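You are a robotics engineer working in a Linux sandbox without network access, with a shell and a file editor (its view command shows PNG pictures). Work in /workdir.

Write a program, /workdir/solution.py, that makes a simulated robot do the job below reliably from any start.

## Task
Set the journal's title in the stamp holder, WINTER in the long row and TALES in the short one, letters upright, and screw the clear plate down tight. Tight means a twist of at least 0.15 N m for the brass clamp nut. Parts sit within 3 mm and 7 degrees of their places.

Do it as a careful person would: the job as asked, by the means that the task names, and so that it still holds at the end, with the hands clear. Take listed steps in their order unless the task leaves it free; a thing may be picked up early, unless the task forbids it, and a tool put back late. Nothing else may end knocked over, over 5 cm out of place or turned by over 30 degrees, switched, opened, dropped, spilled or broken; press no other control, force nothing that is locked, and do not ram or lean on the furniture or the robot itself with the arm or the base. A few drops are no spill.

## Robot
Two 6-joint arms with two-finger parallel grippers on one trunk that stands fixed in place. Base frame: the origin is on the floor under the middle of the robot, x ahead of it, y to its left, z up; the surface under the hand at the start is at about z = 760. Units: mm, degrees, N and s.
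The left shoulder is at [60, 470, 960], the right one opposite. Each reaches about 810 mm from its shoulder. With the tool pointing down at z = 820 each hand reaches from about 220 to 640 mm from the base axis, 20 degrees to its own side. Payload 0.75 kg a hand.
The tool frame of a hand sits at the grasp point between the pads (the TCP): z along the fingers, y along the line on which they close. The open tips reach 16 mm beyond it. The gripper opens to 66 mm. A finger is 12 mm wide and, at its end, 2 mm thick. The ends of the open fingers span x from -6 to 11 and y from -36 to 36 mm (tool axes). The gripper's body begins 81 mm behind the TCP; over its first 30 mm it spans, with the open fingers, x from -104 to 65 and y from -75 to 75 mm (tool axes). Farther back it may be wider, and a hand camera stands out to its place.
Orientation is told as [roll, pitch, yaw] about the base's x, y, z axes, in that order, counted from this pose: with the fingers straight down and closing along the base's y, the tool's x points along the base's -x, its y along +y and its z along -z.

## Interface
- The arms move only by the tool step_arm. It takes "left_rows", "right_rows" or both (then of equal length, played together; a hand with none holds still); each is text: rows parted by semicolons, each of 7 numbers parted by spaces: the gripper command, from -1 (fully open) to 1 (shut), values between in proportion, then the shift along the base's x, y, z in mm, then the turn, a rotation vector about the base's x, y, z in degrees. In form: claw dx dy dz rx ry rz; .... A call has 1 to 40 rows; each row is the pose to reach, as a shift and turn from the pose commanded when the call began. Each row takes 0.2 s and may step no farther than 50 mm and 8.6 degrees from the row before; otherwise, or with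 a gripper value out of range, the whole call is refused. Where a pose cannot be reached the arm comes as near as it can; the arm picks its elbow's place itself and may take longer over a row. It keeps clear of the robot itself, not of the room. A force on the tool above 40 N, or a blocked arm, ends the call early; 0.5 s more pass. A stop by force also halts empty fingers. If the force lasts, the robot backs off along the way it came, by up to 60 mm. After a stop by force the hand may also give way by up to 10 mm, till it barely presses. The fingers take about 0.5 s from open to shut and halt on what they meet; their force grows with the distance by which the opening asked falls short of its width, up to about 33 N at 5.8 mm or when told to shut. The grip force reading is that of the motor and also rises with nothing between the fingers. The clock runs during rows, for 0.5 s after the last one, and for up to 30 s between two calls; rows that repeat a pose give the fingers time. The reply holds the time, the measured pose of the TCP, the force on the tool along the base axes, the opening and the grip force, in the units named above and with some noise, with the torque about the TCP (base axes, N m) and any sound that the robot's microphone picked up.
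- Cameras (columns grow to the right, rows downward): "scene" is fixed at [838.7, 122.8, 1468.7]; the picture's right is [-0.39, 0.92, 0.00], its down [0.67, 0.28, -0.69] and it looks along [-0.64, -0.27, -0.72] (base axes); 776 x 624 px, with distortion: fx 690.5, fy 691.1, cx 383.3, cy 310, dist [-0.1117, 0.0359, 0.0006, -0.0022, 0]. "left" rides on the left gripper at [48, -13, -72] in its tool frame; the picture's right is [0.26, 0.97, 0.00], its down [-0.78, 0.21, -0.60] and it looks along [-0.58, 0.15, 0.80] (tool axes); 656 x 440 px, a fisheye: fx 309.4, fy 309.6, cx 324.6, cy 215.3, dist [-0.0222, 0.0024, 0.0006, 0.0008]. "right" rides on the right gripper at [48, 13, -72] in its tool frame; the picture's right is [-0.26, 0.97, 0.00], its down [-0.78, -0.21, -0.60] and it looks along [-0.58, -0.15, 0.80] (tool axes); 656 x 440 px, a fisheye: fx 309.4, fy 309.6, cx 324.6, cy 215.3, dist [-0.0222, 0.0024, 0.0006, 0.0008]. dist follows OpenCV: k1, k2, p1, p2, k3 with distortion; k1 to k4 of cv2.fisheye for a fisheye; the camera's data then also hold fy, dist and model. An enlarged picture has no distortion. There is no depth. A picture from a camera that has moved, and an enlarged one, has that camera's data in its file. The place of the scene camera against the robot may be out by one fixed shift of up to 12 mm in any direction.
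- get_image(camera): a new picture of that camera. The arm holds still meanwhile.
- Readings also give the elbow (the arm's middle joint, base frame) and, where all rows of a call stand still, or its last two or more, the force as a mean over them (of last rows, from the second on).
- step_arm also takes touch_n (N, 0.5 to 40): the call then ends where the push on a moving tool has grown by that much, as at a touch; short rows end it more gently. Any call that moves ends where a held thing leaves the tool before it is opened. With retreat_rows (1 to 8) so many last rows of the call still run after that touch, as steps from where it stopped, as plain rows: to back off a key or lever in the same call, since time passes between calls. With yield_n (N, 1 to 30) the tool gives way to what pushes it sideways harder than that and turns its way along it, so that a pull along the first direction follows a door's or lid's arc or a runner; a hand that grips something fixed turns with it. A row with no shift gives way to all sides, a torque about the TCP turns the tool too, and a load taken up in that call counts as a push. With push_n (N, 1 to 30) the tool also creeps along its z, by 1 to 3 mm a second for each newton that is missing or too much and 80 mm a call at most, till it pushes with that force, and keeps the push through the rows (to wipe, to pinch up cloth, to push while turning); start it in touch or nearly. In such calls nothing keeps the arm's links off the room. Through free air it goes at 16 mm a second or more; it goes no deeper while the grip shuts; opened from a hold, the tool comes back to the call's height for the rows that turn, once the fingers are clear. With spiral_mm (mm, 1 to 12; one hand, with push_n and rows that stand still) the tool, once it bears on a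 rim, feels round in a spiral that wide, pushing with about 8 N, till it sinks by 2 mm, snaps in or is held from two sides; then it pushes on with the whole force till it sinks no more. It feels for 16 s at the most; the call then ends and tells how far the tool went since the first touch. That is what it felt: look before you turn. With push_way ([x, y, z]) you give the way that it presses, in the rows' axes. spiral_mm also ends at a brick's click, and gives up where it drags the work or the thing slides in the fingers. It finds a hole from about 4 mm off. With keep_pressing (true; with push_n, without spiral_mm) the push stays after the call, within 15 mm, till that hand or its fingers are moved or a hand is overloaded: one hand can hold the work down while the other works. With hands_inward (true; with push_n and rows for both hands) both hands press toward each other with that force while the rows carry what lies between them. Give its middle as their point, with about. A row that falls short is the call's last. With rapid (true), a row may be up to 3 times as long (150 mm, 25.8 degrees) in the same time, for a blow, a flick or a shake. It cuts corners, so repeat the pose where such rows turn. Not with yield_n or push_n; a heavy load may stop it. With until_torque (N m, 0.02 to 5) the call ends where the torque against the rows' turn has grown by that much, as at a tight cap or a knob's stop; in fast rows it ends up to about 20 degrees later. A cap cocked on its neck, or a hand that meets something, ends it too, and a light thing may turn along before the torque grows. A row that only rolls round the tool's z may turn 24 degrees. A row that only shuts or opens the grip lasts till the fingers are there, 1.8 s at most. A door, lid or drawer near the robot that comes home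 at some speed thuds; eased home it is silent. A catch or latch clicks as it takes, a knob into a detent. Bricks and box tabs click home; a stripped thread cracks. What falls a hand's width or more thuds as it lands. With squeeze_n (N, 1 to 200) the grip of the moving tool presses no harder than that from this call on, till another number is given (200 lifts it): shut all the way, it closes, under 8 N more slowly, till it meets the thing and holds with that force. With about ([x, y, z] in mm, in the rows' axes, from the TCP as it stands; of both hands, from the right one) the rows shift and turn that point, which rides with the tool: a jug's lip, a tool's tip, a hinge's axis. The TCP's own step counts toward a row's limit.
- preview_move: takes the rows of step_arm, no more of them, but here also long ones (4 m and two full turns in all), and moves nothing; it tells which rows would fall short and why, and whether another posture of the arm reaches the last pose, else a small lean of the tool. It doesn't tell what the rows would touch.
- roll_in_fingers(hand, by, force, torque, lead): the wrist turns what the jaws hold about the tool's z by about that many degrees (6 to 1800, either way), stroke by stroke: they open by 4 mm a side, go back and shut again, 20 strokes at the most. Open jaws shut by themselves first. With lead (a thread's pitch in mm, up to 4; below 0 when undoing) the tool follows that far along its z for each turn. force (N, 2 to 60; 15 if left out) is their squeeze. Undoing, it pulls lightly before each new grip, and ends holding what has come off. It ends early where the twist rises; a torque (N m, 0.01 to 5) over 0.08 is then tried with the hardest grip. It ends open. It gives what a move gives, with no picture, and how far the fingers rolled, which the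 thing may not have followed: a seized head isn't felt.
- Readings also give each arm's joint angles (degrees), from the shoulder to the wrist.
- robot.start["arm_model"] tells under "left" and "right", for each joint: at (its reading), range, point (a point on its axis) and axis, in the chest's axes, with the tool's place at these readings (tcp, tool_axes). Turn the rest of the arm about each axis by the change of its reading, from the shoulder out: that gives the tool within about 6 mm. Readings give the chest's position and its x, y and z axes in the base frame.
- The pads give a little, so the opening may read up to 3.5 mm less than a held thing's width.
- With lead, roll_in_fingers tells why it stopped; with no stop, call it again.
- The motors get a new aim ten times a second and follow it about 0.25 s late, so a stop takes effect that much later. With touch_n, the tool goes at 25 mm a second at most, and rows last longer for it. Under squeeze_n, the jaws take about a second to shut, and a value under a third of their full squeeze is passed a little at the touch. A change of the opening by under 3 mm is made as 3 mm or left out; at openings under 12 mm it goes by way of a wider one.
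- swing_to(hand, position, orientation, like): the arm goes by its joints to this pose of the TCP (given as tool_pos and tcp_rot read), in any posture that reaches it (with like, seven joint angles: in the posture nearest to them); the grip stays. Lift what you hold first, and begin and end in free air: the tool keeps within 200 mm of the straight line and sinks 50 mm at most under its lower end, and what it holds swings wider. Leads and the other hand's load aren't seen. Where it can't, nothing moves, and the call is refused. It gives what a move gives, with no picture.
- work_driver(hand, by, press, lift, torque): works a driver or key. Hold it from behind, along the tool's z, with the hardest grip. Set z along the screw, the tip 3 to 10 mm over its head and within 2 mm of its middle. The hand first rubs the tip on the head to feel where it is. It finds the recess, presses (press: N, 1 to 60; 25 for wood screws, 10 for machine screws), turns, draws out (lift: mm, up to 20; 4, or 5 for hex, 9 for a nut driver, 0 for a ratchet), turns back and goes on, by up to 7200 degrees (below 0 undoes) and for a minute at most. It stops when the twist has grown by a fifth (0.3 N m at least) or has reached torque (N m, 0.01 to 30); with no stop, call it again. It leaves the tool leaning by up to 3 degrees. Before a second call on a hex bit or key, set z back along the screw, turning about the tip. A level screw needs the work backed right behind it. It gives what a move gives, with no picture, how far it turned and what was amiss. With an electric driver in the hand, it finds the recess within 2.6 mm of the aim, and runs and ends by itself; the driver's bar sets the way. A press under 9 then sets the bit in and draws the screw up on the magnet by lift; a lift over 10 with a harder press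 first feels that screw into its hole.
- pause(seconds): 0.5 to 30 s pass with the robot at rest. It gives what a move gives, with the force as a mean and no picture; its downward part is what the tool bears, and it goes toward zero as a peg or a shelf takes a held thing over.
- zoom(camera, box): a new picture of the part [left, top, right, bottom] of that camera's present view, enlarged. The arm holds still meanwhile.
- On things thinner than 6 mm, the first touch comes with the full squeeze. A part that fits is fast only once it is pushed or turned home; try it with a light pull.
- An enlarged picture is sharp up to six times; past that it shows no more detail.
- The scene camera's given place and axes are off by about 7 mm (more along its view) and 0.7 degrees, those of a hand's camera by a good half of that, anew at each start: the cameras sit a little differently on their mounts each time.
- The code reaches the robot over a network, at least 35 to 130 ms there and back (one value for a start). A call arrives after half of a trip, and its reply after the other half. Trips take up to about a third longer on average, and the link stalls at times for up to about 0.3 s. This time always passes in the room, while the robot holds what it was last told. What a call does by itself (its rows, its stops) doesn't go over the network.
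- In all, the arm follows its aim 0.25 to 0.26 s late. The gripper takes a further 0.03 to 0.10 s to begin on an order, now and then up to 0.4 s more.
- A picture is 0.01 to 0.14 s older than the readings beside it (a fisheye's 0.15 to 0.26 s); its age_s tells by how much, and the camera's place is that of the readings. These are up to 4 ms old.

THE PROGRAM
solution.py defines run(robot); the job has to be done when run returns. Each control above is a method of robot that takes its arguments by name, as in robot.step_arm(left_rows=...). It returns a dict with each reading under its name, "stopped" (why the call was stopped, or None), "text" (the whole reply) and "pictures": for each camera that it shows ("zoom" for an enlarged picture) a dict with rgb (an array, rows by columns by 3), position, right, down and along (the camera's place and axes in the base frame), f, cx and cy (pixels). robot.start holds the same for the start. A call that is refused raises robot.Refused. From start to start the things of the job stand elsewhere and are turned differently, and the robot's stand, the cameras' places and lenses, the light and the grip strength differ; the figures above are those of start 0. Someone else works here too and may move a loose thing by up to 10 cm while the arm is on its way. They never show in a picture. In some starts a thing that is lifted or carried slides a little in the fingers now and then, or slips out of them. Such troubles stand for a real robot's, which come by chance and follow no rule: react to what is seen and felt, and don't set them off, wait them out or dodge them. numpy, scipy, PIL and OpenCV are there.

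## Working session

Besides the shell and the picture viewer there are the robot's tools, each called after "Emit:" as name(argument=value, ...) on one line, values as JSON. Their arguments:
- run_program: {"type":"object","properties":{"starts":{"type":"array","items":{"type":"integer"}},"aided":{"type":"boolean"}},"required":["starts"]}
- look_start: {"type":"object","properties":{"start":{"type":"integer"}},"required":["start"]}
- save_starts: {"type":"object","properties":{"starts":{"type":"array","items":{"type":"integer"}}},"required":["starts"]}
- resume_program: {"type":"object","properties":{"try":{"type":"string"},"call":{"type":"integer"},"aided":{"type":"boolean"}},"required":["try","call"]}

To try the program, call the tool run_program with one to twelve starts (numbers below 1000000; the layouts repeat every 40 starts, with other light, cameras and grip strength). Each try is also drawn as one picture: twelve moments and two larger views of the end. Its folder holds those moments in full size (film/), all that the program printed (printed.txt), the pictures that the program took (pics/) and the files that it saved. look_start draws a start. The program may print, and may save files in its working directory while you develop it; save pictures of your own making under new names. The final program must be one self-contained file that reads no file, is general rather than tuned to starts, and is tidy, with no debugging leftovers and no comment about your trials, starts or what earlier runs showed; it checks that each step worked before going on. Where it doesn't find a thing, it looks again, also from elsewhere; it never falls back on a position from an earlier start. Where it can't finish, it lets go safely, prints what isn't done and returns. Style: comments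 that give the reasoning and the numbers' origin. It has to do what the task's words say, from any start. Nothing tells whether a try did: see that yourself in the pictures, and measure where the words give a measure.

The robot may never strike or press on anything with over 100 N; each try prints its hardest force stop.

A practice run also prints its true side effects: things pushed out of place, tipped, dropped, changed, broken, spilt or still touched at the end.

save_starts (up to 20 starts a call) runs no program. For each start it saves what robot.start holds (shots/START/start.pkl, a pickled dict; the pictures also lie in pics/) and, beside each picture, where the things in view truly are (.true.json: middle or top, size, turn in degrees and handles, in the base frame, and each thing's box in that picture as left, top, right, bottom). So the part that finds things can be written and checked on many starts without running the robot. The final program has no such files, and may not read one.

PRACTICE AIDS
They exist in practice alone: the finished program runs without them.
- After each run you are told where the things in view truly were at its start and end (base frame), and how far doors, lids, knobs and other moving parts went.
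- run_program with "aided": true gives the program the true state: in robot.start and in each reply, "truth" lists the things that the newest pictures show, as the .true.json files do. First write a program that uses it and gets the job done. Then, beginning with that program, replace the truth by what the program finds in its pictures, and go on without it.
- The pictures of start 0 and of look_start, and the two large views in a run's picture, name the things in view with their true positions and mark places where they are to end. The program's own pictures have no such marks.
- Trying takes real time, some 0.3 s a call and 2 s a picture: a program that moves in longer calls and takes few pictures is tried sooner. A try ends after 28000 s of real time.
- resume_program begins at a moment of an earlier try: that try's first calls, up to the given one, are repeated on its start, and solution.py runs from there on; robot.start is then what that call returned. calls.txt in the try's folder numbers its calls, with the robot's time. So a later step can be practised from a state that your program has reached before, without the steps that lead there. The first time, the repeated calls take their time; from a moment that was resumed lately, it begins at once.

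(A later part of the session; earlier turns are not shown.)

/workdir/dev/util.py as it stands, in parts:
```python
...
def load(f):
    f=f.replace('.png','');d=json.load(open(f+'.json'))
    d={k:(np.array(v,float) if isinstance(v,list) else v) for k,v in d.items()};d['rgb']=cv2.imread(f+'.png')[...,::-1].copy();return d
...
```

Emit:
run_program(starts=[215,216,217,219,223,229,230,231,232,234,237,239])

```text
start 215: the program ran to its end; ended at 1982 s after 1084 calls; force stops 0; side effects: none; picture: runs/035_start215/film.png
truly, at the start (base frame, mm): letter a stamp middle [411.0, 153.0, 787.0], turned -92.0 degrees; letter e stamp middle [409.0, 85.0, 787.0], turned -92.0 degrees; letter e stamp middle [485.0, 71.0, 781.0], turned 25.0 degrees; letter i stamp middle [365.0, 154.0, 787.0], turned -92.0 degrees; letter l stamp middle [364.0, 120.0, 787.0], turned -92.0 degrees; letter n stamp middle [363.0, 86.0, 787.0], turned -92.0 degrees; letter r stamp middle [319.0, 155.0, 787.0], turned -92.0 degrees; letter s stamp middle [318.0, 121.0, 787.0], turned -92.0 degrees; letter t stamp middle [317.0, 87.0, 787.0], turned -92.0 degrees; letter t stamp middle [316.0, 53.0, 787.0], turned -92.0 degrees; letter w stamp middle [315.0, 19.0, 787.0], turned -92.0 degrees; clear clamp plate middle [387.0, -381.0, 779.0], turned -94.0 degrees; brass clamp nut middle [323.0, -342.0, 775.0], turned -94.0 degrees; brass clamp nut middle [467.0, -412.0, 767.0], turned 13.0 degrees; letter d stamp middle [410.0, 119.0, 787.0], turned -92.0 degrees; letter o stamp middle [362.0, 52.0, 787.0], turned -92.0 degrees
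truly, at the end (base frame, mm): letter a stamp middle [420.0, -124.0, 789.0], turned -90.0 degrees; letter e stamp middle [419.0, -158.0, 789.0], turned -90.0 degrees; letter e stamp middle [455.0, -166.0, 789.0], turned -90.0 degrees; letter i stamp middle [455.0, -115.0, 789.0], turned -90.0 degrees; letter l stamp middle [419.0, -141.0, 789.0], turned -91.0 degrees; letter n stamp middle [456.0, -132.0, 789.0], turned -90.0 degrees; letter r stamp middle [456.0, -183.0, 789.0], turned -90.0 degrees; letter s stamp middle [419.0, -175.0, 789.0], turned -90.0 degrees; letter t stamp middle [420.0, -106.0, 789.0], turned -90.0 degrees; letter t stamp middle [455.0, -149.0, 789.0], turned -90.0 degrees; letter w stamp middle [455.0, -98.0, 789.0], turned -90.0 degrees; clear clamp plate middle [438.0, -140.0, 813.0], turned 90.0 degrees; brass clamp nut middle [437.0, -217.0, 822.0], turned 29.0 degrees; brass clamp nut middle [437.0, -65.0, 823.0], turned 62.0 degrees; small parts board middle [359.0, -379.0, 768.0], turned -94.0 degrees; letter d stamp middle [410.0, 119.0, 787.0], turned -92.0 degrees
truly, parts that move: journal cover turns from 0 (shut) to 192 (open) degrees: -0 at the start, -0 to -0 on the way, -0 at the end; third journal page turns from 0 (shut) to 178 (open) degrees: -0 at the start, -0 to -0 on the way, -0 at the end; front leaf of the bethlehem card turns from 0 (shut) to 180 (open) degrees: -0 at the start, -0 to -0 on the way, -0 at the end
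The title is set and clamped.

start 216: the program ran to its end; ended at 1743 s after 977 calls; force stops 0; side effects: none; picture: runs/035_start216/film.png
truly, at the start (base frame, mm): letter a stamp middle [416.0, 53.0, 787.0], turned -90.0 degrees; letter e stamp middle [416.0, -15.0, 787.0], turned -90.0 degrees; letter e stamp middle [416.0, -49.0, 787.0], turned -90.0 degrees; letter i stamp middle [370.0, 53.0, 787.0], turned -90.0 degrees; letter l stamp middle [370.0, 19.0, 787.0], turned -90.0 degrees; letter n stamp middle [445.0, 30.0, 781.0], turned 103.0 degrees; letter r stamp middle [460.0, -22.0, 781.0], turned -90.0 degrees; letter s stamp middle [324.0, 19.0, 787.0], turned -90.0 degrees; letter t stamp middle [324.0, -15.0, 787.0], turned -90.0 degrees; letter t stamp middle [324.0, -49.0, 787.0], turned -90.0 degrees; letter w stamp middle [324.0, -83.0, 787.0], turned -90.0 degrees; clear clamp plate middle [391.0, -472.0, 779.0], turned -88.0 degrees; brass clamp nut middle [324.0, -439.0, 775.0], turned -88.0 degrees; brass clamp nut middle [334.0, -545.0, 775.0], turned 128.0 degrees; letter d stamp middle [416.0, 19.0, 787.0], turned -90.0 degrees; letter o stamp middle [370.0, -49.0, 787.0], turned -90.0 degrees
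truly, at the end (base frame, mm): letter a stamp middle [423.0, -225.0, 789.0], turned -89.0 degrees; letter e stamp middle [423.0, -260.0, 789.0], turned -89.0 degrees; letter e stamp middle [460.0, -267.0, 789.0], turned -89.0 degrees; letter i stamp middle [459.0, -216.0, 789.0], turned -89.0 degrees; letter l stamp middle [423.0, -242.0, 789.0], turned -90.0 degrees; letter n stamp middle [459.0, -233.0, 789.0], turned -89.0 degrees; letter r stamp middle [460.0, -285.0, 789.0], turned -89.0 degrees; letter s stamp middle [424.0, -277.0, 789.0], turned -89.0 degrees; letter t stamp middle [423.0, -208.0, 789.0], turned -89.0 degrees; letter t stamp middle [459.0, -251.0, 789.0], turned -89.0 degrees; letter w stamp middle [459.0, -199.0, 789.0], turned -89.0 degrees; clear clamp plate middle [440.0, -243.0, 813.0], turned 90.0 degrees; brass clamp nut middle [441.0, -166.0, 822.0], turned 112.0 degrees; brass clamp nut middle [442.0, -318.0, 823.0], turned 78.0 degrees; small parts board middle [363.0, -473.0, 768.0], turned -88.0 degrees; stamp holder middle [441.0, -242.0, 793.0], turned -89.0 degrees
truly, parts that move: journal cover turns from 0 (shut) to 192 (open) degrees: -0 at the start, -0 to -0 on the way, -0 at the end; front leaf of the bethlehem card turns from 0 (shut) to 180 (open) degrees: -0 at the start, -0 to -0 on the way, -0 at the end
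The title is set and clamped.

start 217: the program ran to its end; ended at 1707 s after 961 calls; force stops 0; side effects: none; picture: runs/035_start217/film.png
truly, at the start (base frame, mm): letter a stamp middle [404.0, 56.0, 787.0], turned -89.0 degrees; letter e stamp middle [450.0, -21.0, 781.0], turned -122.0 degrees; letter e stamp middle [447.0, 15.0, 781.0], turned 125.0 degrees; letter i stamp middle [358.0, 55.0, 787.0], turned -89.0 degrees; letter l stamp middle [447.0, 56.0, 781.0], turned 90.0 degrees; letter n stamp middle [359.0, -13.0, 787.0], turned -89.0 degrees; letter r stamp middle [312.0, 54.0, 787.0], turned -89.0 degrees; letter s stamp middle [312.0, 20.0, 787.0], turned -89.0 degrees; letter t stamp middle [313.0, -14.0, 787.0], turned -89.0 degrees; letter t stamp middle [314.0, -48.0, 787.0], turned -89.0 degrees; letter w stamp middle [314.0, -82.0, 787.0], turned -89.0 degrees; clear clamp plate middle [374.0, -477.0, 779.0], turned -87.0 degrees; brass clamp nut middle [306.0, -446.0, 775.0], turned -87.0 degrees; brass clamp nut middle [445.0, -473.0, 767.0], turned 91.0 degrees; letter d stamp middle [404.0, 22.0, 787.0], turned -89.0 degrees; letter o stamp middle [360.0, -47.0, 787.0], turned -89.0 degrees
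truly, at the end (base frame, mm): letter a stamp middle [422.0, -224.0, 789.0], turned -90.0 degrees; letter e stamp middle [459.0, -266.0, 789.0], turned -89.0 degrees; letter e stamp middle [423.0, -258.0, 789.0], turned -89.0 degrees; letter i stamp middle [458.0, -215.0, 789.0], turned 91.0 degrees; letter l stamp middle [422.0, -241.0, 789.0], turned -89.0 degrees; letter n stamp middle [458.0, -232.0, 789.0], turned 91.0 degrees; letter r stamp middle [459.0, -283.0, 789.0], turned -89.0 degrees; letter s stamp middle [424.0, -275.0, 789.0], turned -89.0 degrees; letter t stamp middle [422.0, -207.0, 789.0], turned -89.0 degrees; letter t stamp middle [459.0, -249.0, 789.0], turned -89.0 degrees; letter w stamp middle [458.0, -198.0, 789.0], turned -89.0 degrees; clear clamp plate middle [440.0, -241.0, 813.0], turned 91.0 degrees; brass clamp nut middle [442.0, -317.0, 823.0], turned -123.0 degrees; brass clamp nut middle [440.0, -165.0, 822.0], turned -57.0 degrees; small parts board middle [346.0, -479.0, 768.0], turned -87.0 degrees; stamp holder middle [441.0, -241.0, 793.0], turned -89.0 degrees
truly, parts that move: journal cover turns from 0 (shut) to 192 (open) degrees: -0 at the start, -0 to -0 on the way, -0 at the end; front leaf of the bethlehem card turns from 0 (shut) to 180 (open) degrees: -0 at the start, -0 to -0 on the way, -0 at the end
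The title is set and clamped.

start 219: the program ran to its end; ended at 1748 s after 977 calls; force stops 0; side effects: none; picture: runs/035_start219/film.png
truly, at the start (base frame, mm): letter a stamp middle [416.0, 53.0, 787.0], turned -90.0 degrees; letter e stamp middle [416.0, -15.0, 787.0], turned -90.0 degrees; letter e stamp middle [416.0, -49.0, 787.0], turned -90.0 degrees; letter i stamp middle [487.0, -49.0, 781.0], turned 166.0 degrees; letter l stamp middle [449.0, 55.0, 781.0], turned 105.0 degrees; letter n stamp middle [370.0, -15.0, 787.0], turned -90.0 degrees; letter r stamp middle [324.0, 53.0, 787.0], turned -90.0 degrees; letter s stamp middle [324.0, 19.0, 787.0], turned -90.0 degrees; letter t stamp middle [324.0, -15.0, 787.0], turned -90.0 degrees; letter t stamp middle [472.0, -18.0, 781.0], turned -86.0 degrees; letter w stamp middle [324.0, -83.0, 787.0], turned -90.0 degrees; clear clamp plate middle [383.0, -477.0, 779.0], turned -88.0 degrees; brass clamp nut middle [316.0, -444.0, 775.0], turned -88.0 degrees; brass clamp nut middle [470.0, -468.0, 767.0], turned -34.0 degrees; letter o stamp middle [370.0, -49.0, 787.0], turned -90.0 degrees; letter d stamp middle [416.0, 19.0, 787.0], turned -90.0 degrees
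truly, at the end (base frame, mm): letter a stamp middle [427.0, -224.0, 789.0], turned -94.0 degrees; letter e stamp middle [424.0, -258.0, 789.0], turned -94.0 degrees; letter e stamp middle [460.0, -269.0, 789.0], turned -94.0 degrees; letter i stamp middle [463.0, -218.0, 789.0], turned -94.0 degrees; letter l stamp middle [426.0, -241.0, 789.0], turned -94.0 degrees; letter n stamp middle [462.0, -235.0, 789.0], turned -94.0 degrees; letter r stamp middle [459.0, -286.0, 789.0], turned -94.0 degrees; letter s stamp middle [423.0, -275.0, 789.0], turned -94.0 degrees; letter t stamp middle [461.0, -252.0, 789.0], turned -94.0 degrees; letter t stamp middle [428.0, -207.0, 789.0], turned -94.0 degrees; letter w stamp middle [465.0, -201.0, 789.0], turned -94.0 degrees; clear clamp plate middle [443.0, -241.0, 813.0], turned 86.0 degrees; brass clamp nut middle [439.0, -318.0, 823.0], turned -154.0 degrees; brass clamp nut middle [450.0, -166.0, 822.0], turned -161.0 degrees; small parts board middle [355.0, -478.0, 768.0], turned -88.0 degrees; stamp holder middle [444.0, -242.0, 793.0], turned -94.0 degrees
truly, parts that move: journal cover turns from 0 (shut) to 192 (open) degrees: -0 at the start, -0 to -0 on the way, -0 at the end; front leaf of the bethlehem card turns from 0 (shut) to 180 (open) degrees: -0 at the start, -0 to -0 on the way, -0 at the end
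The title is set and clamped.

start 223: the program ran to its end; ended at 1799 s after 958 calls; force stops 0; side effects: none; picture: runs/035_start223/film.png
truly, at the start (base frame, mm): letter a stamp middle [449.0, -2.0, 781.0], turned 81.0 degrees; letter e stamp middle [461.0, -44.0, 781.0], turned 14.0 degrees; letter e stamp middle [416.0, -49.0, 787.0], turned -90.0 degrees; letter i stamp middle [494.0, -20.0, 781.0], turned 66.0 degrees; letter l stamp middle [370.0, 19.0, 787.0], turned -90.0 degrees; letter n stamp middle [370.0, -15.0, 787.0], turned -90.0 degrees; letter r stamp middle [324.0, 53.0, 787.0], turned -90.0 degrees; letter s stamp middle [324.0, 19.0, 787.0], turned -90.0 degrees; letter t stamp middle [324.0, -15.0, 787.0], turned -90.0 degrees; letter t stamp middle [324.0, -49.0, 787.0], turned -90.0 degrees; letter w stamp middle [253.0, -35.0, 781.0], turned -144.0 degrees; clear clamp plate middle [388.0, -475.0, 779.0], turned -90.0 degrees; brass clamp nut middle [322.0, -440.0, 775.0], turned -90.0 degrees; brass clamp nut middle [319.0, -493.0, 775.0], turned 26.0 degrees; letter d stamp middle [416.0, 19.0, 787.0], turned -90.0 degrees; letter o stamp middle [370.0, -49.0, 787.0], turned -90.0 degrees
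truly, at the end (base frame, mm): letter a stamp middle [425.0, -223.0, 789.0], turned -89.0 degrees; letter e stamp middle [461.0, -265.0, 789.0], turned -89.0 degrees; letter e stamp middle [425.0, -257.0, 789.0], turned -90.0 degrees; letter i stamp middle [460.0, -214.0, 789.0], turned -90.0 degrees; letter l stamp middle [424.0, -240.0, 789.0], turned -90.0 degrees; letter n stamp middle [460.0, -231.0, 789.0], turned -89.0 degrees; letter r stamp middle [461.0, -282.0, 789.0], turned -90.0 degrees; letter s stamp middle [425.0, -274.0, 789.0], turned -90.0 degrees; letter t stamp middle [425.0, -206.0, 789.0], turned -89.0 degrees; letter t stamp middle [461.0, -248.0, 789.0], turned -89.0 degrees; letter w stamp middle [460.0, -197.0, 789.0], turned -90.0 degrees; clear clamp plate middle [443.0, -239.0, 813.0], turned 91.0 degrees; brass clamp nut middle [442.0, -164.0, 823.0], turned 163.0 degrees; brass clamp nut middle [443.0, -316.0, 823.0], turned 22.0 degrees; small parts board middle [360.0, -475.0, 768.0], turned -90.0 degrees; stamp holder middle [443.0, -240.0, 793.0], turned -90.0 degrees
truly, parts that move: journal cover turns from 0 (shut) to 192 (open) degrees: -0 at the start, -0 to -0 on the way, -0 at the end; front leaf of the bethlehem card turns from 0 (shut) to 180 (open) degrees: -0 at the start, -0 to -0 on the way, -0 at the end
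The title is set and clamped.

start 229: the program ran to its end; ended at 1740 s after 988 calls; force stops 0; side effects: none; picture: runs/035_start229/film.png
truly, at the start (base frame, mm): letter a stamp middle [401.0, 60.0, 787.0], turned -90.0 degrees; letter e stamp middle [478.0, -21.0, 781.0], turned -59.0 degrees; letter e stamp middle [400.0, -42.0, 787.0], turned -90.0 degrees; letter i stamp middle [355.0, 60.0, 787.0], turned -90.0 degrees; letter l stamp middle [447.0, -35.0, 781.0], turned 142.0 degrees; letter n stamp middle [354.0, -8.0, 787.0], turned -90.0 degrees; letter r stamp middle [309.0, 61.0, 787.0], turned -90.0 degrees; letter s stamp middle [308.0, 27.0, 787.0], turned -90.0 degrees; letter t stamp middle [308.0, -7.0, 787.0], turned -90.0 degrees; letter t stamp middle [308.0, -41.0, 787.0], turned -90.0 degrees; letter w stamp middle [308.0, -75.0, 787.0], turned -90.0 degrees; clear clamp plate middle [402.0, -461.0, 779.0], turned -89.0 degrees; brass clamp nut middle [331.0, -447.0, 775.0], turned 136.0 degrees; brass clamp nut middle [336.0, -497.0, 775.0], turned -89.0 degrees; letter d stamp middle [400.0, 26.0, 787.0], turned -90.0 degrees; letter o stamp middle [354.0, -42.0, 787.0], turned -90.0 degrees
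truly, at the end (base frame, mm): letter a stamp middle [423.0, -225.0, 789.0], turned -90.0 degrees; letter e stamp middle [423.0, -259.0, 789.0], turned -90.0 degrees; letter e stamp middle [459.0, -267.0, 789.0], turned -90.0 degrees; letter i stamp middle [459.0, -216.0, 789.0], turned -90.0 degrees; letter l stamp middle [423.0, -242.0, 789.0], turned -90.0 degrees; letter n stamp middle [458.0, -233.0, 789.0], turned -91.0 degrees; letter r stamp middle [458.0, -285.0, 789.0], turned -90.0 degrees; letter s stamp middle [423.0, -276.0, 789.0], turned -90.0 degrees; letter t stamp middle [423.0, -207.0, 789.0], turned -91.0 degrees; letter t stamp middle [459.0, -251.0, 789.0], turned -90.0 degrees; letter w stamp middle [459.0, -199.0, 789.0], turned -90.0 degrees; clear clamp plate middle [440.0, -242.0, 813.0], turned 89.0 degrees; brass clamp nut middle [441.0, -318.0, 824.0], turned 72.0 degrees; brass clamp nut middle [441.0, -166.0, 822.0], turned 82.0 degrees; small parts board middle [374.0, -461.0, 768.0], turned -89.0 degrees; stamp holder middle [441.0, -242.0, 793.0], turned -90.0 degrees
truly, parts that move: journal cover turns from 0 (shut) to 192 (open) degrees: -0 at the start, -0 to -0 on the way, -0 at the end; third journal page turns from 0 (shut) to 178 (open) degrees: -0 at the start, -0 to -0 on the way, -0 at the end; front leaf of the bethlehem card turns from 0 (shut) to 180 (open) degrees: -0 at the start, -0 to -0 on the way, -0 at the end
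The title is set and clamped.

start 230: the program ran to its end; ended at 2212 s after 1197 calls; force stops 0; side effects: none; picture: runs/035_start230/film.png
truly, at the start (base frame, mm): letter a stamp middle [401.0, 161.0, 787.0], turned -78.0 degrees; letter e stamp middle [448.0, 158.0, 781.0], turned -94.0 degrees; letter e stamp middle [422.0, 61.0, 787.0], turned -78.0 degrees; letter i stamp middle [356.0, 152.0, 787.0], turned -78.0 degrees; letter l stamp middle [363.0, 118.0, 787.0], turned -78.0 degrees; letter n stamp middle [464.0, 104.0, 767.0], turned -39.0 degrees; letter r stamp middle [457.0, 53.0, 781.0], turned 7.0 degrees; letter s stamp middle [311.0, 142.0, 787.0], turned 19.0 degrees; letter t stamp middle [325.0, 75.0, 787.0], turned -78.0 degrees; letter t stamp middle [332.0, 42.0, 787.0], turned -78.0 degrees; letter w stamp middle [299.0, -3.0, 781.0], turned -84.0 degrees; clear clamp plate middle [379.0, -380.0, 779.0], turned -94.0 degrees; brass clamp nut middle [446.0, -418.0, 767.0], turned 157.0 degrees; brass clamp nut middle [309.0, -371.0, 775.0], turned -87.0 degrees; stamp holder middle [440.0, -140.0, 793.0], turned -90.0 degrees; letter d stamp middle [408.0, 128.0, 787.0], turned -78.0 degrees
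truly, at the end (base frame, mm): letter a stamp middle [423.0, -123.0, 789.0], turned -91.0 degrees; letter e stamp middle [459.0, -167.0, 789.0], turned -91.0 degrees; letter e stamp middle [423.0, -158.0, 789.0], turned -91.0 degrees; letter i stamp middle [460.0, -115.0, 789.0], turned -91.0 degrees; letter l stamp middle [423.0, -140.0, 789.0], turned -90.0 degrees; letter n stamp middle [460.0, -132.0, 789.0], turned -91.0 degrees; letter r stamp middle [459.0, -183.0, 789.0], turned -91.0 degrees; letter s stamp middle [424.0, -174.0, 789.0], turned -91.0 degrees; letter t stamp middle [424.0, -106.0, 789.0], turned -91.0 degrees; letter t stamp middle [459.0, -149.0, 789.0], turned -91.0 degrees; letter w stamp middle [460.0, -98.0, 789.0], turned -90.0 degrees; clear clamp plate middle [443.0, -140.0, 813.0], turned 89.0 degrees; brass clamp nut middle [442.0, -65.0, 823.0], turned -146.0 degrees; brass clamp nut middle [441.0, -217.0, 822.0], turned 26.0 degrees; small parts board middle [351.0, -378.0, 768.0], turned -94.0 degrees; letter d stamp middle [408.0, 128.0, 787.0], turned -78.0 degrees
truly, parts that move: journal cover turns from 0 (shut) to 192 (open) degrees: -0 at the start, -0 to -0 on the way, -0 at the end; third journal page turns from 0 (shut) to 178 (open) degrees: -0 at the start, -0 to -0 on the way, -0 at the end; front leaf of the bethlehem card turns from 0 (shut) to 180 (open) degrees: -0 at the start, -0 to -0 on the way, -0 at the end
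The title is set and clamped.

start 231: the program ran to its end; ended at 1636 s after 936 calls; force stops 0; side effects: none; picture: runs/035_start231/film.png
truly, at the start (base frame, mm): letter a stamp middle [464.0, 1.0, 781.0], turned -177.0 degrees; letter e stamp middle [410.0, -6.0, 787.0], turned -88.0 degrees; letter e stamp middle [411.0, -40.0, 787.0], turned -88.0 degrees; letter i stamp middle [362.0, 60.0, 787.0], turned -88.0 degrees; letter l stamp middle [363.0, 26.0, 787.0], turned -88.0 degrees; letter n stamp middle [364.0, -8.0, 787.0], turned -88.0 degrees; letter r stamp middle [499.0, -18.0, 781.0], turned 55.0 degrees; letter s stamp middle [317.0, 25.0, 787.0], turned -88.0 degrees; letter t stamp middle [318.0, -9.0, 787.0], turned -88.0 degrees; letter t stamp middle [319.0, -43.0, 787.0], turned -88.0 degrees; letter w stamp middle [321.0, -77.0, 787.0], turned -88.0 degrees; clear clamp plate middle [394.0, -476.0, 779.0], turned -93.0 degrees; brass clamp nut middle [330.0, -438.0, 775.0], turned -93.0 degrees; brass clamp nut middle [315.0, -520.0, 775.0], turned 137.0 degrees; stamp holder middle [440.0, -240.0, 793.0], turned -90.0 degrees; letter o stamp middle [365.0, -42.0, 787.0], turned -88.0 degrees
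truly, at the end (base frame, mm): letter a stamp middle [421.0, -224.0, 789.0], turned -90.0 degrees; letter e stamp middle [421.0, -258.0, 789.0], turned -90.0 degrees; letter e stamp middle [457.0, -266.0, 789.0], turned -90.0 degrees; letter i stamp middle [457.0, -215.0, 789.0], turned -90.0 degrees; letter l stamp middle [421.0, -240.0, 789.0], turned -91.0 degrees; letter n stamp middle [457.0, -232.0, 789.0], turned -90.0 degrees; letter r stamp middle [457.0, -284.0, 789.0], turned -90.0 degrees; letter s stamp middle [421.0, -275.0, 789.0], turned -90.0 degrees; letter t stamp middle [421.0, -206.0, 789.0], turned -90.0 degrees; letter t stamp middle [457.0, -249.0, 789.0], turned -90.0 degrees; letter w stamp middle [457.0, -198.0, 789.0], turned -90.0 degrees; clear clamp plate middle [438.0, -241.0, 813.0], turned 90.0 degrees; brass clamp nut middle [439.0, -316.0, 823.0], turned -71.0 degrees; brass clamp nut middle [439.0, -164.0, 822.0], turned -42.0 degrees; small parts board middle [366.0, -475.0, 768.0], turned -93.0 degrees; stamp holder middle [439.0, -240.0, 793.0], turned -90.0 degrees
truly, parts that move: journal cover turns from 0 (shut) to 192 (open) degrees: -0 at the start, -0 to -0 on the way, -0 at the end; third journal page turns from 0 (shut) to 178 (open) degrees: -0 at the start, -0 to -0 on the way, -0 at the end; front leaf of the bethlehem card turns from 0 (shut) to 180 (open) degrees: -0 at the start, -0 to -0 on the way, -0 at the end
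The title is set and clamped.

start 232: the program ran to its end; ended at 964 s after 385 calls; force stops 0; side effects: none; picture: runs/035_start232/film.png
truly, at the start (base frame, mm): letter a stamp middle [409.0, 59.0, 787.0], turned -90.0 degrees; letter e stamp middle [410.0, -9.0, 787.0], turned -90.0 degrees; letter e stamp middle [485.0, -38.0, 781.0], turned 10.0 degrees; letter i stamp middle [364.0, 59.0, 787.0], turned -90.0 degrees; letter l stamp middle [318.0, -9.0, 787.0], turned 86.0 degrees; letter n stamp middle [364.0, -9.0, 787.0], turned -90.0 degrees; letter r stamp middle [318.0, 59.0, 787.0], turned -90.0 degrees; letter s stamp middle [318.0, 25.0, 787.0], turned -90.0 degrees; letter t stamp middle [447.0, 73.0, 781.0], turned 129.0 degrees; letter t stamp middle [318.0, -43.0, 787.0], turned -90.0 degrees; letter w stamp middle [318.0, -77.0, 787.0], turned -90.0 degrees; clear clamp plate middle [382.0, -477.0, 779.0], turned -93.0 degrees; brass clamp nut middle [318.0, -439.0, 775.0], turned -93.0 degrees; brass clamp nut middle [315.0, -509.0, 775.0], turned -93.0 degrees; stamp holder middle [440.0, -240.0, 793.0], turned -90.0 degrees; small parts board middle [354.0, -476.0, 768.0], turned -93.0 degrees
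truly, at the end (base frame, mm): letter a stamp middle [409.0, 59.0, 787.0], turned -90.0 degrees; letter e stamp middle [410.0, -9.0, 787.0], turned -90.0 degrees; letter e stamp middle [485.0, -38.0, 781.0], turned 10.0 degrees; letter i stamp middle [364.0, 59.0, 787.0], turned -90.0 degrees; letter l stamp middle [318.0, -9.0, 787.0], turned 86.0 degrees; letter n stamp middle [364.0, -9.0, 787.0], turned -90.0 degrees; letter r stamp middle [318.0, 59.0, 787.0], turned -90.0 degrees; letter s stamp middle [318.0, 25.0, 787.0], turned -90.0 degrees; letter t stamp middle [459.0, -3.0, 781.0], turned -150.0 degrees; letter t stamp middle [282.0, -146.0, 781.0], turned 1.0 degrees; letter w stamp middle [318.0, -77.0, 787.0], turned -90.0 degrees; clear clamp plate middle [382.0, -477.0, 779.0], turned -93.0 degrees; brass clamp nut middle [318.0, -439.0, 775.0], turned -93.0 degrees; brass clamp nut middle [315.0, -509.0, 775.0], turned -93.0 degrees; small parts board middle [354.0, -476.0, 768.0], turned -93.0 degrees; stamp holder middle [440.0, -240.0, 793.0], turned -90.0 degrees
truly, parts that move: journal cover turns from 0 (shut) to 192 (open) degrees: -0 at the start, -0 to -0 on the way, -0 at the end; front leaf of the bethlehem card turns from 0 (shut) to 180 (open) degrees: -0 at the start, -0 to -0 on the way, -0 at the end
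Trouble: no stamp was found, or could be reached, for W I N T E R T A E.
Trouble: no stamp was found, or could be reached, for W I N T E R T A E.
Trouble: no stamp was found, or could be reached, for W I N T E R T A E.
Trouble: no stamp was found, or could be reached, for W I N T E R T A E.
Not done: setting W, setting I, setting N, setting T, setting E, setting R, setting T, setting A, setting E, laying the plate on, screwing it down.

start 234: the program ran to its end; ended at 1997 s after 1072 calls; force stops 0; side effects: none; picture: runs/035_start234/film.png
truly, at the start (base frame, mm): letter a stamp middle [393.0, 161.0, 787.0], turned -89.0 degrees; letter e stamp middle [395.0, 93.0, 787.0], turned -89.0 degrees; letter e stamp middle [395.0, 59.0, 787.0], turned -89.0 degrees; letter i stamp middle [449.0, 101.0, 781.0], turned -14.0 degrees; letter l stamp middle [348.0, 126.0, 787.0], turned -89.0 degrees; letter n stamp middle [349.0, 92.0, 787.0], turned -89.0 degrees; letter r stamp middle [301.0, 159.0, 787.0], turned -89.0 degrees; letter s stamp middle [491.0, 60.0, 781.0], turned -129.0 degrees; letter t stamp middle [303.0, 91.0, 787.0], turned -89.0 degrees; letter t stamp middle [303.0, 57.0, 787.0], turned -89.0 degrees; letter w stamp middle [304.0, 23.0, 787.0], turned -89.0 degrees; clear clamp plate middle [392.0, -379.0, 779.0], turned -91.0 degrees; brass clamp nut middle [337.0, -338.0, 775.0], turned 63.0 degrees; brass clamp nut middle [467.0, -359.0, 767.0], turned -122.0 degrees; letter o stamp middle [349.0, 58.0, 787.0], turned -89.0 degrees; letter p stamp middle [350.0, 24.0, 787.0], turned -89.0 degrees
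truly, at the end (base frame, mm): letter a stamp middle [421.0, -123.0, 789.0], turned -92.0 degrees; letter e stamp middle [420.0, -158.0, 789.0], turned -91.0 degrees; letter e stamp middle [456.0, -167.0, 789.0], turned -91.0 degrees; letter i stamp middle [457.0, -116.0, 789.0], turned -91.0 degrees; letter l stamp middle [421.0, -140.0, 789.0], turned -91.0 degrees; letter n stamp middle [457.0, -133.0, 789.0], turned -91.0 degrees; letter r stamp middle [456.0, -184.0, 789.0], turned -91.0 degrees; letter s stamp middle [420.0, -175.0, 789.0], turned -91.0 degrees; letter t stamp middle [422.0, -106.0, 789.0], turned -92.0 degrees; letter t stamp middle [457.0, -150.0, 789.0], turned -92.0 degrees; letter w stamp middle [458.0, -98.0, 789.0], turned -92.0 degrees; clear clamp plate middle [438.0, -140.0, 813.0], turned 88.0 degrees; brass clamp nut middle [437.0, -216.0, 823.0], turned 117.0 degrees; brass clamp nut middle [441.0, -65.0, 823.0], turned 148.0 degrees; small parts board middle [364.0, -379.0, 768.0], turned -91.0 degrees; letter d stamp middle [394.0, 128.0, 787.0], turned -89.0 degrees
truly, parts that move: journal cover turns from 0 (shut) to 192 (open) degrees: -0 at the start, -0 to -0 on the way, -0 at the end; front leaf of the bethlehem card turns from 0 (shut) to 180 (open) degrees: -0 at the start, -0 to -0 on the way, -0 at the end
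The title is set and clamped.

start 237: the program ran to its end; ended at 1971 s after 1076 calls; force stops 0; side effects: none; picture: runs/035_start237/film.png
truly, at the start (base frame, mm): letter a stamp middle [416.0, 153.0, 787.0], turned -90.0 degrees; letter e stamp middle [482.0, 74.0, 781.0], turned -75.0 degrees; letter e stamp middle [416.0, 51.0, 787.0], turned -90.0 degrees; letter i stamp middle [370.0, 153.0, 787.0], turned -90.0 degrees; letter l stamp middle [370.0, 119.0, 787.0], turned -90.0 degrees; letter n stamp middle [370.0, 85.0, 787.0], turned -90.0 degrees; letter r stamp middle [324.0, 153.0, 787.0], turned -90.0 degrees; letter s stamp middle [324.0, 119.0, 787.0], turned -90.0 degrees; letter t stamp middle [324.0, 85.0, 787.0], turned -90.0 degrees; letter t stamp middle [324.0, 51.0, 787.0], turned -90.0 degrees; letter w stamp middle [295.0, 97.0, 781.0], turned 97.0 degrees; clear clamp plate middle [388.0, -375.0, 779.0], turned -90.0 degrees; brass clamp nut middle [322.0, -340.0, 775.0], turned -90.0 degrees; brass clamp nut middle [464.0, -341.0, 767.0], turned -126.0 degrees; stamp holder middle [440.0, -140.0, 793.0], turned -90.0 degrees; letter o stamp middle [370.0, 51.0, 787.0], turned -90.0 degrees
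truly, at the end (base frame, mm): letter a stamp middle [426.0, -122.0, 789.0], turned -91.0 degrees; letter e stamp middle [424.0, -156.0, 789.0], turned -91.0 degrees; letter e stamp middle [460.0, -166.0, 789.0], turned -91.0 degrees; letter i stamp middle [462.0, -114.0, 789.0], turned -91.0 degrees; letter l stamp middle [425.0, -140.0, 789.0], turned -91.0 degrees; letter n stamp middle [461.0, -132.0, 789.0], turned -91.0 degrees; letter r stamp middle [460.0, -183.0, 789.0], turned -91.0 degrees; letter s stamp middle [424.0, -174.0, 789.0], turned -92.0 degrees; letter t stamp middle [426.0, -105.0, 789.0], turned -91.0 degrees; letter t stamp middle [460.0, -149.0, 789.0], turned -91.0 degrees; letter w stamp middle [462.0, -98.0, 789.0], turned -91.0 degrees; clear clamp plate middle [443.0, -139.0, 813.0], turned 89.0 degrees; brass clamp nut middle [441.0, -216.0, 823.0], turned -134.0 degrees; brass clamp nut middle [445.0, -64.0, 823.0], turned -140.0 degrees; small parts board middle [360.0, -375.0, 768.0], turned -90.0 degrees; letter d stamp middle [416.0, 119.0, 787.0], turned -90.0 degrees
truly, parts that move: journal cover turns from 0 (shut) to 192 (open) degrees: -0 at the start, -0 to -0 on the way, -0 at the end; third journal page turns from 0 (shut) to 178 (open) degrees: -0 at the start, -0 to -0 on the way, -0 at the end; front leaf of the bethlehem card turns from 0 (shut) to 180 (open) degrees: -0 at the start, -0 to -0 on the way, -0 at the end
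The title is set and clamped.

start 239: the program ran to its end; ended at 2022 s after 1135 calls; force stops 0; side effects: none; picture: runs/035_start239/film.png
truly, at the start (base frame, mm): letter a stamp middle [400.0, 155.0, 787.0], turned -89.0 degrees; letter e stamp middle [402.0, 87.0, 787.0], turned -89.0 degrees; letter e stamp middle [402.0, 53.0, 787.0], turned -89.0 degrees; letter i stamp middle [354.0, 154.0, 787.0], turned -89.0 degrees; letter l stamp middle [445.0, 132.0, 781.0], turned 164.0 degrees; letter n stamp middle [356.0, 86.0, 787.0], turned -89.0 degrees; letter r stamp middle [308.0, 153.0, 787.0], turned -89.0 degrees; letter s stamp middle [309.0, 119.0, 787.0], turned -89.0 degrees; letter t stamp middle [446.0, 56.0, 781.0], turned -137.0 degrees; letter t stamp middle [478.0, 55.0, 781.0], turned -6.0 degrees; letter w stamp middle [311.0, 17.0, 787.0], turned -89.0 degrees; clear clamp plate middle [388.0, -375.0, 779.0], turned -90.0 degrees; brass clamp nut middle [319.0, -383.0, 775.0], turned -117.0 degrees; brass clamp nut middle [460.0, -420.0, 767.0], turned -110.0 degrees; letter o stamp middle [356.0, 52.0, 787.0], turned -89.0 degrees; letter d stamp middle [401.0, 121.0, 787.0], turned -89.0 degrees
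truly, at the end (base frame, mm): letter a stamp middle [421.0, -124.0, 789.0], turned -90.0 degrees; letter e stamp middle [421.0, -159.0, 789.0], turned -90.0 degrees; letter e stamp middle [457.0, -167.0, 789.0], turned -90.0 degrees; letter i stamp middle [457.0, -116.0, 789.0], turned -90.0 degrees; letter l stamp middle [421.0, -141.0, 789.0], turned -90.0 degrees; letter n stamp middle [457.0, -133.0, 789.0], turned -91.0 degrees; letter r stamp middle [457.0, -185.0, 789.0], turned -90.0 degrees; letter s stamp middle [421.0, -176.0, 789.0], turned -90.0 degrees; letter t stamp middle [457.0, -150.0, 789.0], turned -90.0 degrees; letter t stamp middle [421.0, -107.0, 789.0], turned -90.0 degrees; letter w stamp middle [457.0, -99.0, 789.0], turned -90.0 degrees; clear clamp plate middle [438.0, -141.0, 813.0], turned 89.0 degrees; brass clamp nut middle [439.0, -217.0, 823.0], turned -109.0 degrees; brass clamp nut middle [440.0, -65.0, 822.0], turned 86.0 degrees; small parts board middle [360.0, -375.0, 768.0], turned -90.0 degrees; letter d stamp middle [401.0, 121.0, 787.0], turned -89.0 degrees
truly, parts that move: journal cover turns from 0 (shut) to 192 (open) degrees: -0 at the start, -0 to -0 on the way, -0 at the end; third journal page turns from 0 (shut) to 178 (open) degrees: -0 at the start, -0 to -0 on the way, -0 at the end; front leaf of the bethlehem card turns from 0 (shut) to 180 (open) degrees: -0 at the start, -0 to -0 on the way, -0 at the end
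The title is set and clamped.
```

View /workdir/runs/035_start232/film.png

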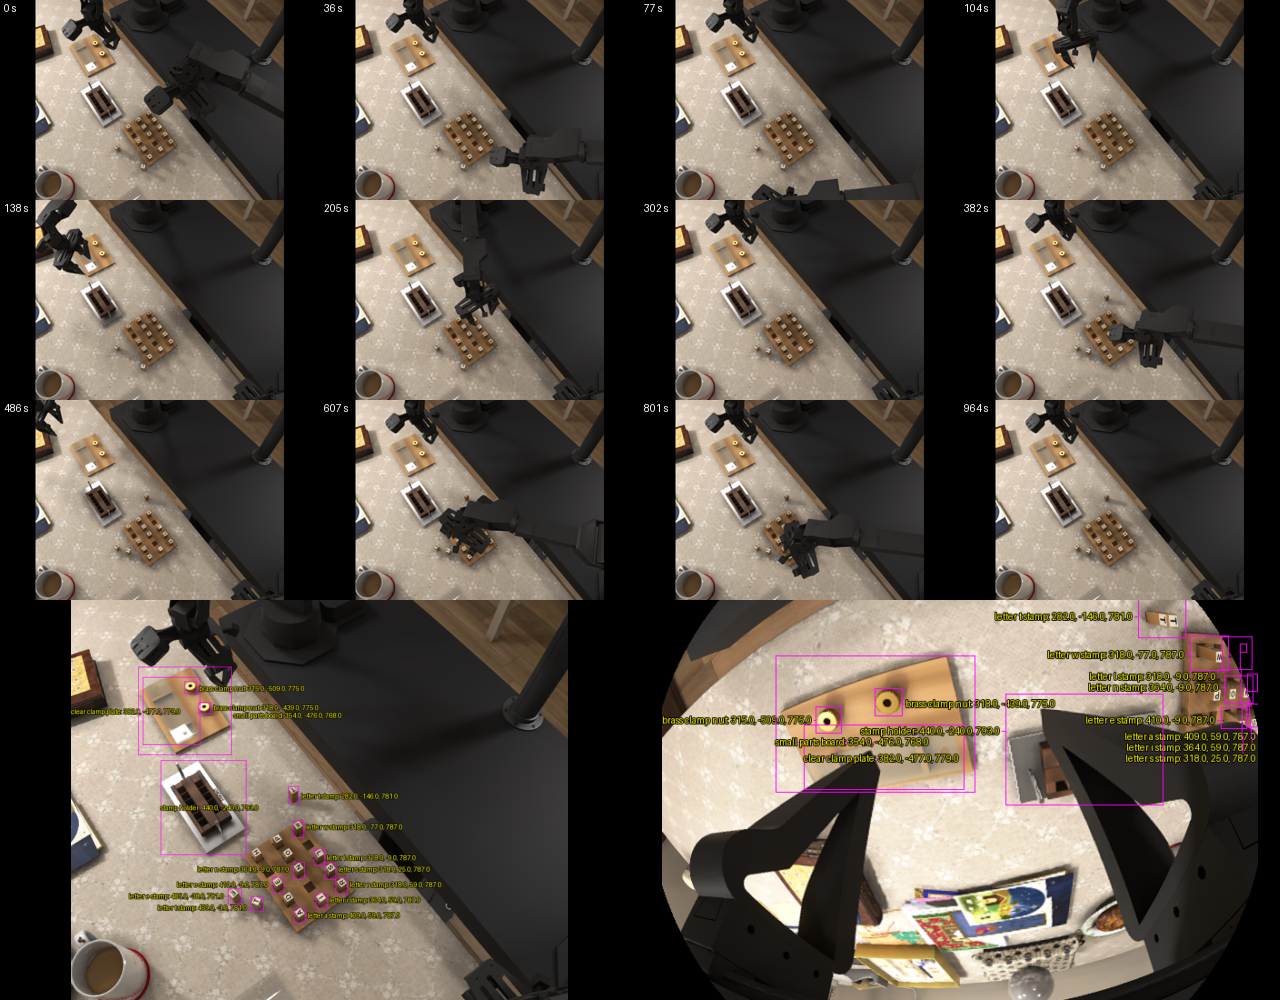

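```bash
cd /workdir; ls runs/035_start232 runs/035_start232/pics | head -30; cat dev/lib.py; sed -n 1,12p runs/035_start232/calls.txt | cut -c1-200; cat runs/035_start232/pics/$(ls runs/035_start232/pics | grep json | sed -n 5p)
```

```text
runs/035_start232:
calls.txt
film
film.png
pics
printed.txt
solution.py

runs/035_start232/pics:
000_left.json
000_left.png
000_right.json
000_right.png
000_scene.json
000_scene.png
010_zoom.json
010_zoom.png
015_zoom.json
015_zoom.png
019_zoom.json
019_zoom.png
023_zoom.json
023_zoom.png
028_zoom.json
028_zoom.png
035_zoom.json
035_zoom.png
041_zoom.json
041_zoom.png
046_zoom.json
import glob,pickle,json,sys,time
for _f in sorted(glob.glob('/workdir/src/*.py')): exec(compile(open(_f).read(),_f,'exec'))
sys.path.insert(0,'/workdir/dev');from mont import mont
np.set_printoptions(precision=2,suppress=True,linewidth=200)
class Fake: pass
import os
def pic(d,D,i):
    p=D['views'][i]
    if 'png' in p: return cv2.imdecode(p['png'],1)
    F=sorted(glob.glob(f'/workdir/runs/{d}/pics/*zoom.png'),key=lambda f:int(os.path.basename(f).split('_')[0]))[-len(D['views']):]
    return cv2.imread(F[i])[...,::-1].copy()
NOTE=lambda *a:None
def load_run(d,only=None):
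    D=pickle.load(open(glob.glob(f'/workdir/runs/{d}')[0]+'/log.pkl','rb'));r=Fake();r.start=D['start'];A={s:Arm(r,s) for s in('left','right')};V=[]
    for s in A:
        if np.ndim(D['cal'][s][0])==2: A[s].errors,A[s].mount=D['cal'][s]
    for i,p in enumerate(D['views']):
        if only and not only(i,p): continue
        if 'rgb' not in p: p=dict(p,rgb=pic(d,D,i))
        a=A[p['side']];a.joints,a.width=p['joints'],p['width'];v=View(p,a);v.rgb=p['rgb'];v.tag=p['tag'];v.extra=p.get('extra');v.index=i;V.append(v)
    for s in A:
        if 'cast' in D and len(D['cast'][s])>=4: A[s].cast=np.r_[D['cast'][s][:4],4*D['cast'][s][2]]
        elif V: A[s].cast=table_colour([v for v in V if v.arm is A[s]] or V)
    return D,A,V
def bgr(v,g=1): return np.ascontiguousarray((255*(v.rgb[...,::-1]/255)**g).astype(np.uint8))
def dots(im,v,P,col=(0,255,0),s=1,r=1):
    for p in v.pixels(np.asarray(P,float).reshape(-1,3)): cv2.circle(im,tuple(np.clip(((p+.5)*s-.5)*8,-1e5,1e5).round().astype(int).tolist()),int(8*r),col,-1,16,3)
    return im
def truth(s):
    S=pickle.load(open(f'/workdir/shots/{s%40}/start.pkl','rb'));T={}
    for c in('scene','left','right'):
        for t in json.load(open(f'/workdir/shots/{s%40}/pics/000_{c}.true.json'))['things']: T[t['name'],tuple(t['centre'])]=t
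    return list(T.values())
def align(s,V):
    """rigid map from true base frame to the calibrated one, from labels"""
    tr=[t for t in truth(s) if t['name'].startswith('letter') and t['name'].endswith('stamp') and not t['tilt']];P=[];Q=[]
    for v in V:
        for k,T,sc in standing_stamps(v):
            c=min(tr,key=lambda t:length(t['centre'][:2]-T[:2,3]));p=np.add(c['centre'],(0,0,21))
            if length(p[:2]-T[:2,3])<16 and c['name'][7].upper()==k: P.append(p);Q.append(v.on_level(v.pixels(T[None,:3,3]),p[2])[0])
    x=least_squares(lambda x:(at(flat(x[0],x[1],0,x[2]),P)-Q).ravel(),np.zeros(3),loss='soft_l1').x;return flat(x[0],x[1],0,x[2])
HOLD=lambda s:flat({20:490,22:490,38:490,28:540}.get(s%40,440),min([-240,-190,-140,-90],key=lambda y:abs(y-235-[t for t in truth(s) if 'plate' in t['name']][0]['centre'][1])),760,-90)
def show(run,idx,n=3,size=400,g=.8):
    D=pickle.load(open(f'/workdir/runs/{run}/log.pkl','rb'));ims=[]
    for i in idx:
        p=D['views'][i];im=np.ascontiguousarray((255*(pic(run,D,i)[...,::-1]/255)**g).astype(np.uint8));im=cv2.resize(im,(size,size),interpolation=cv2.INTER_AREA);cv2.putText(im,f"{i%len(D['views'])} {p['tag']} c{p['extra']['call']}",(4,14),0,.45,(0,255,255),1);ims.append(im)
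    tile(ims,n)
def tile(ims,n,f='/workdir/dev/p.png'):
    while len(ims)%n: ims.append(np.zeros_like(ims[0]))
    cv2.imwrite(f,np.vstack([np.hstack(ims[i:i+n]) for i in range(0,len(ims),n)]))
def calls(run,a,b=None):
    D,A,_=load_run(run,lambda i,p:False);C=[c for c in D['calls'] if a<=c[0]<=(b or 1e9)] if a>0 else D['calls'][a:];last={}
    for n,k,r,t,_,w,aim,*_ in C:
        o=[]
        for s in A:
            if s+'_tool_pos' not in r: continue
            A[s].read(r);T=A[s].tool
            if aim[s] is not None and (s not in last or length(last[s]-T[:3,3])>.15 or k=='zoom' and s==last.get('s')): o.append(f"{s[0]} {T[:3,3].round(1)} d{(T[:3,3]-aim[s][:3,3]).round(1)} rot{length(turn_of(T[:3,:3].T@aim[s][:3,:3])):.1f} w{A[s].width} F{r[s+'_ft_force']}");last['s']=s
            last[s]=T[:3,3]
        if k!='pause': print(n,k[:4],r.get('time',''),'/'.join(w[:3]),*o,r.get('stopped') or '')
def jl(run,a,b,side='right'):
    D,A,_=load_run(run,lambda i,p:False);A=A[side];pq=pc=None
    for n,k,r,t,_,w,aim,cm in D['calls']:
        if a<=n<=b and k=='step_arm':
            A.read(r);q=A.joints;c=cm[side][1];tg=A.joints_for(aim[side])+cm[side][0]
            if pq is not None: print(n,w[1][:6],'dtg',(tg-pq[1])[[0,1,2,4]],'dq',(q-pq[0])[[0,1,2,4]],'q-tg',(q-tg)[[0,1,2,4]],'dz %.1f'%(A.tool[2,3]-aim[side][2,3]),r[side+'_ft_force'])
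            else: print('q',q,'lever z',A.levers(q,(0,0,0))[:,2],'droop',q-A.command_for(q,0),'fric',A.command_for(q,1)-A.command_for(q,0))
            pq=q,tg
def logs(run,a=0,b=1e9,skip=()):
    D=pickle.load(open(glob.glob(f'/workdir/runs/{run}')[0]+'/log.pkl','rb'))
    def f(x):
        if isinstance(x,np.ndarray) and x.shape==(4,4): return f'{x[:3,3].round(1)}/{turn_of(x[:3,:3]).round(1)}'
        return np.round(x,2) if isinstance(x,(float,np.ndarray)) else x
    for l in D['log']:
        if a<=l[0]<=b and l[1] not in skip: print(*map(f,l))
def tw(run,a,b):
    D,A,_=load_run(run,lambda i,p:False);A=A['right']
    for n,k,r,t,_,w,aim,cm in D['calls']:
        if a<=n<=b and k in('step_arm','swing_to'):
            A.read(r);print(n,'/'.join(w[:2])[:16],'q6 %.1f c6 %.1f'%(A.joints[5],cm['right'][1][5]),A.tool[:3,3].round(1),'d',(A.tool[:3,3]-aim['right'][:3,3]).round(1),'w',A.width,'g',r['right_finger_force'],'Tz',r['right_torque'][2],r['right_ft_force'],(r.get('stopped') or '')[:30])
def P(run): return pickle.load(open(glob.glob(f'/workdir/runs/{run}')[0]+'/log.pkl','rb'))
def troubles(run):
    D=P(run);print(run,'rss %.0f cpu %.0f'%(D.get('rss',0),D.get('cpu',0)),*[f'[{l[0]}] {l[2][:45]}' for l in D['log'] if l[1]=='trouble'][:int(sys.argv[1]) if len(sys.argv)>1 else 3],sep=' | ')
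def vidx(run,call,n=1):
    D=P(run);k=max(i for i,p in enumerate(D['views']) if p['extra']['call']<=call);return list(range(k-n+1,k+1))
def shows(items,n=3,size=400,g=.8):
    ims=[]
    for run,call,k in items:
        D=P(run)
        for i in vidx(run,call,k):
            p=D['views'][i];im=np.ascontiguousarray((255*(pic(run,D,i)[...,::-1]/255)**g).astype(np.uint8));im=cv2.resize(im,(size,size),interpolation=cv2.INTER_AREA);cv2.putText(im,f"{run[9:]} {p['tag']} c{p['extra']['call']}",(4,14),0,.45,(0,0,255),1);ims.append(im)
    tile(ims,n)
1 0.8 s swing_to
2 4.5 s step_arm
3 5.3 s swing_to
4 7.2 s step_arm
5 15.8 s step_arm
6 17.3 s step_arm
7 18.4 s pause
8 18.4 s zoom
9 27.0 s step_arm
10 30.3 s step_arm
11 31.4 s pause
12 31.4 s zoom
{"position": [293.8, 44.2, 1018.1], "right": [-0.8581, 0.5089, 0.0677], "down": [0.494, 0.7829, 0.3782], "along": [0.1395, 0.3581, -0.9233], "f": 600.8, "cx": 317.7, "cy": 530.2, "age_s": 0.185}
```

```bash
cd /workdir/dev; cat > t_hc.py <<'EOF'
from lib import *
import collections
R=collections.defaultdict(list)
for f in sorted(glob.glob('/workdir/runs/03[14]_*/log.pkl')):
    D=pickle.load(open(f,'rb'));who={v['extra']['call']:v['extra']['who'] for v in D['views']}
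    for l in D['log']:
        if l[1]=='holder':
            w=who.get(l[0],['?']);k=(w[0],w[1] if w[0]=='find_holder' else '', 'few' if l[4]<(10 if w[0]=='find_holder' else 4) else 'many')
            R[k].append(l[2:5])
for k,v in sorted(R.items()):
    v=np.array(v,float);print(k,len(v),'contrast',np.percentile(v[:,0],[0,5,50]).round(3)*100,'like',np.percentile(v[:,1],[0,5,50]).round(2))
EOF
python3 t_hc.py
```

```text
('find_holder', 'lay_plate', 'many') 20 contrast [6.9 7.1 7.7] like [0.75 0.8  0.88]
('find_holder', 'set_letters', 'many') 22 contrast [ 9.5  9.8 10.8] like [0.81 0.83 0.88]
('find_holder', 'survey', 'few') 24 contrast [ 9.1  9.4 10.3] like [0. 0. 0.]
('find_holder', 'survey', 'many') 6 contrast [7.5 7.5 7.6] like [0.79 0.82 0.9 ]
('fit_nut', '', 'many') 43 contrast [6.6 7.1 8.4] like [0.83 0.85 0.91]
('insert', '', 'few') 210 contrast [ 4.8  7.8 10.5] like [0.   0.   0.48]
('insert', '', 'many') 22 contrast [ 8.4  8.6 10.2] like [0.84 0.84 0.9 ]
('lay_plate', '', 'many') 20 contrast [5.8 6.  6.7] like [0.84 0.85 0.89]
```

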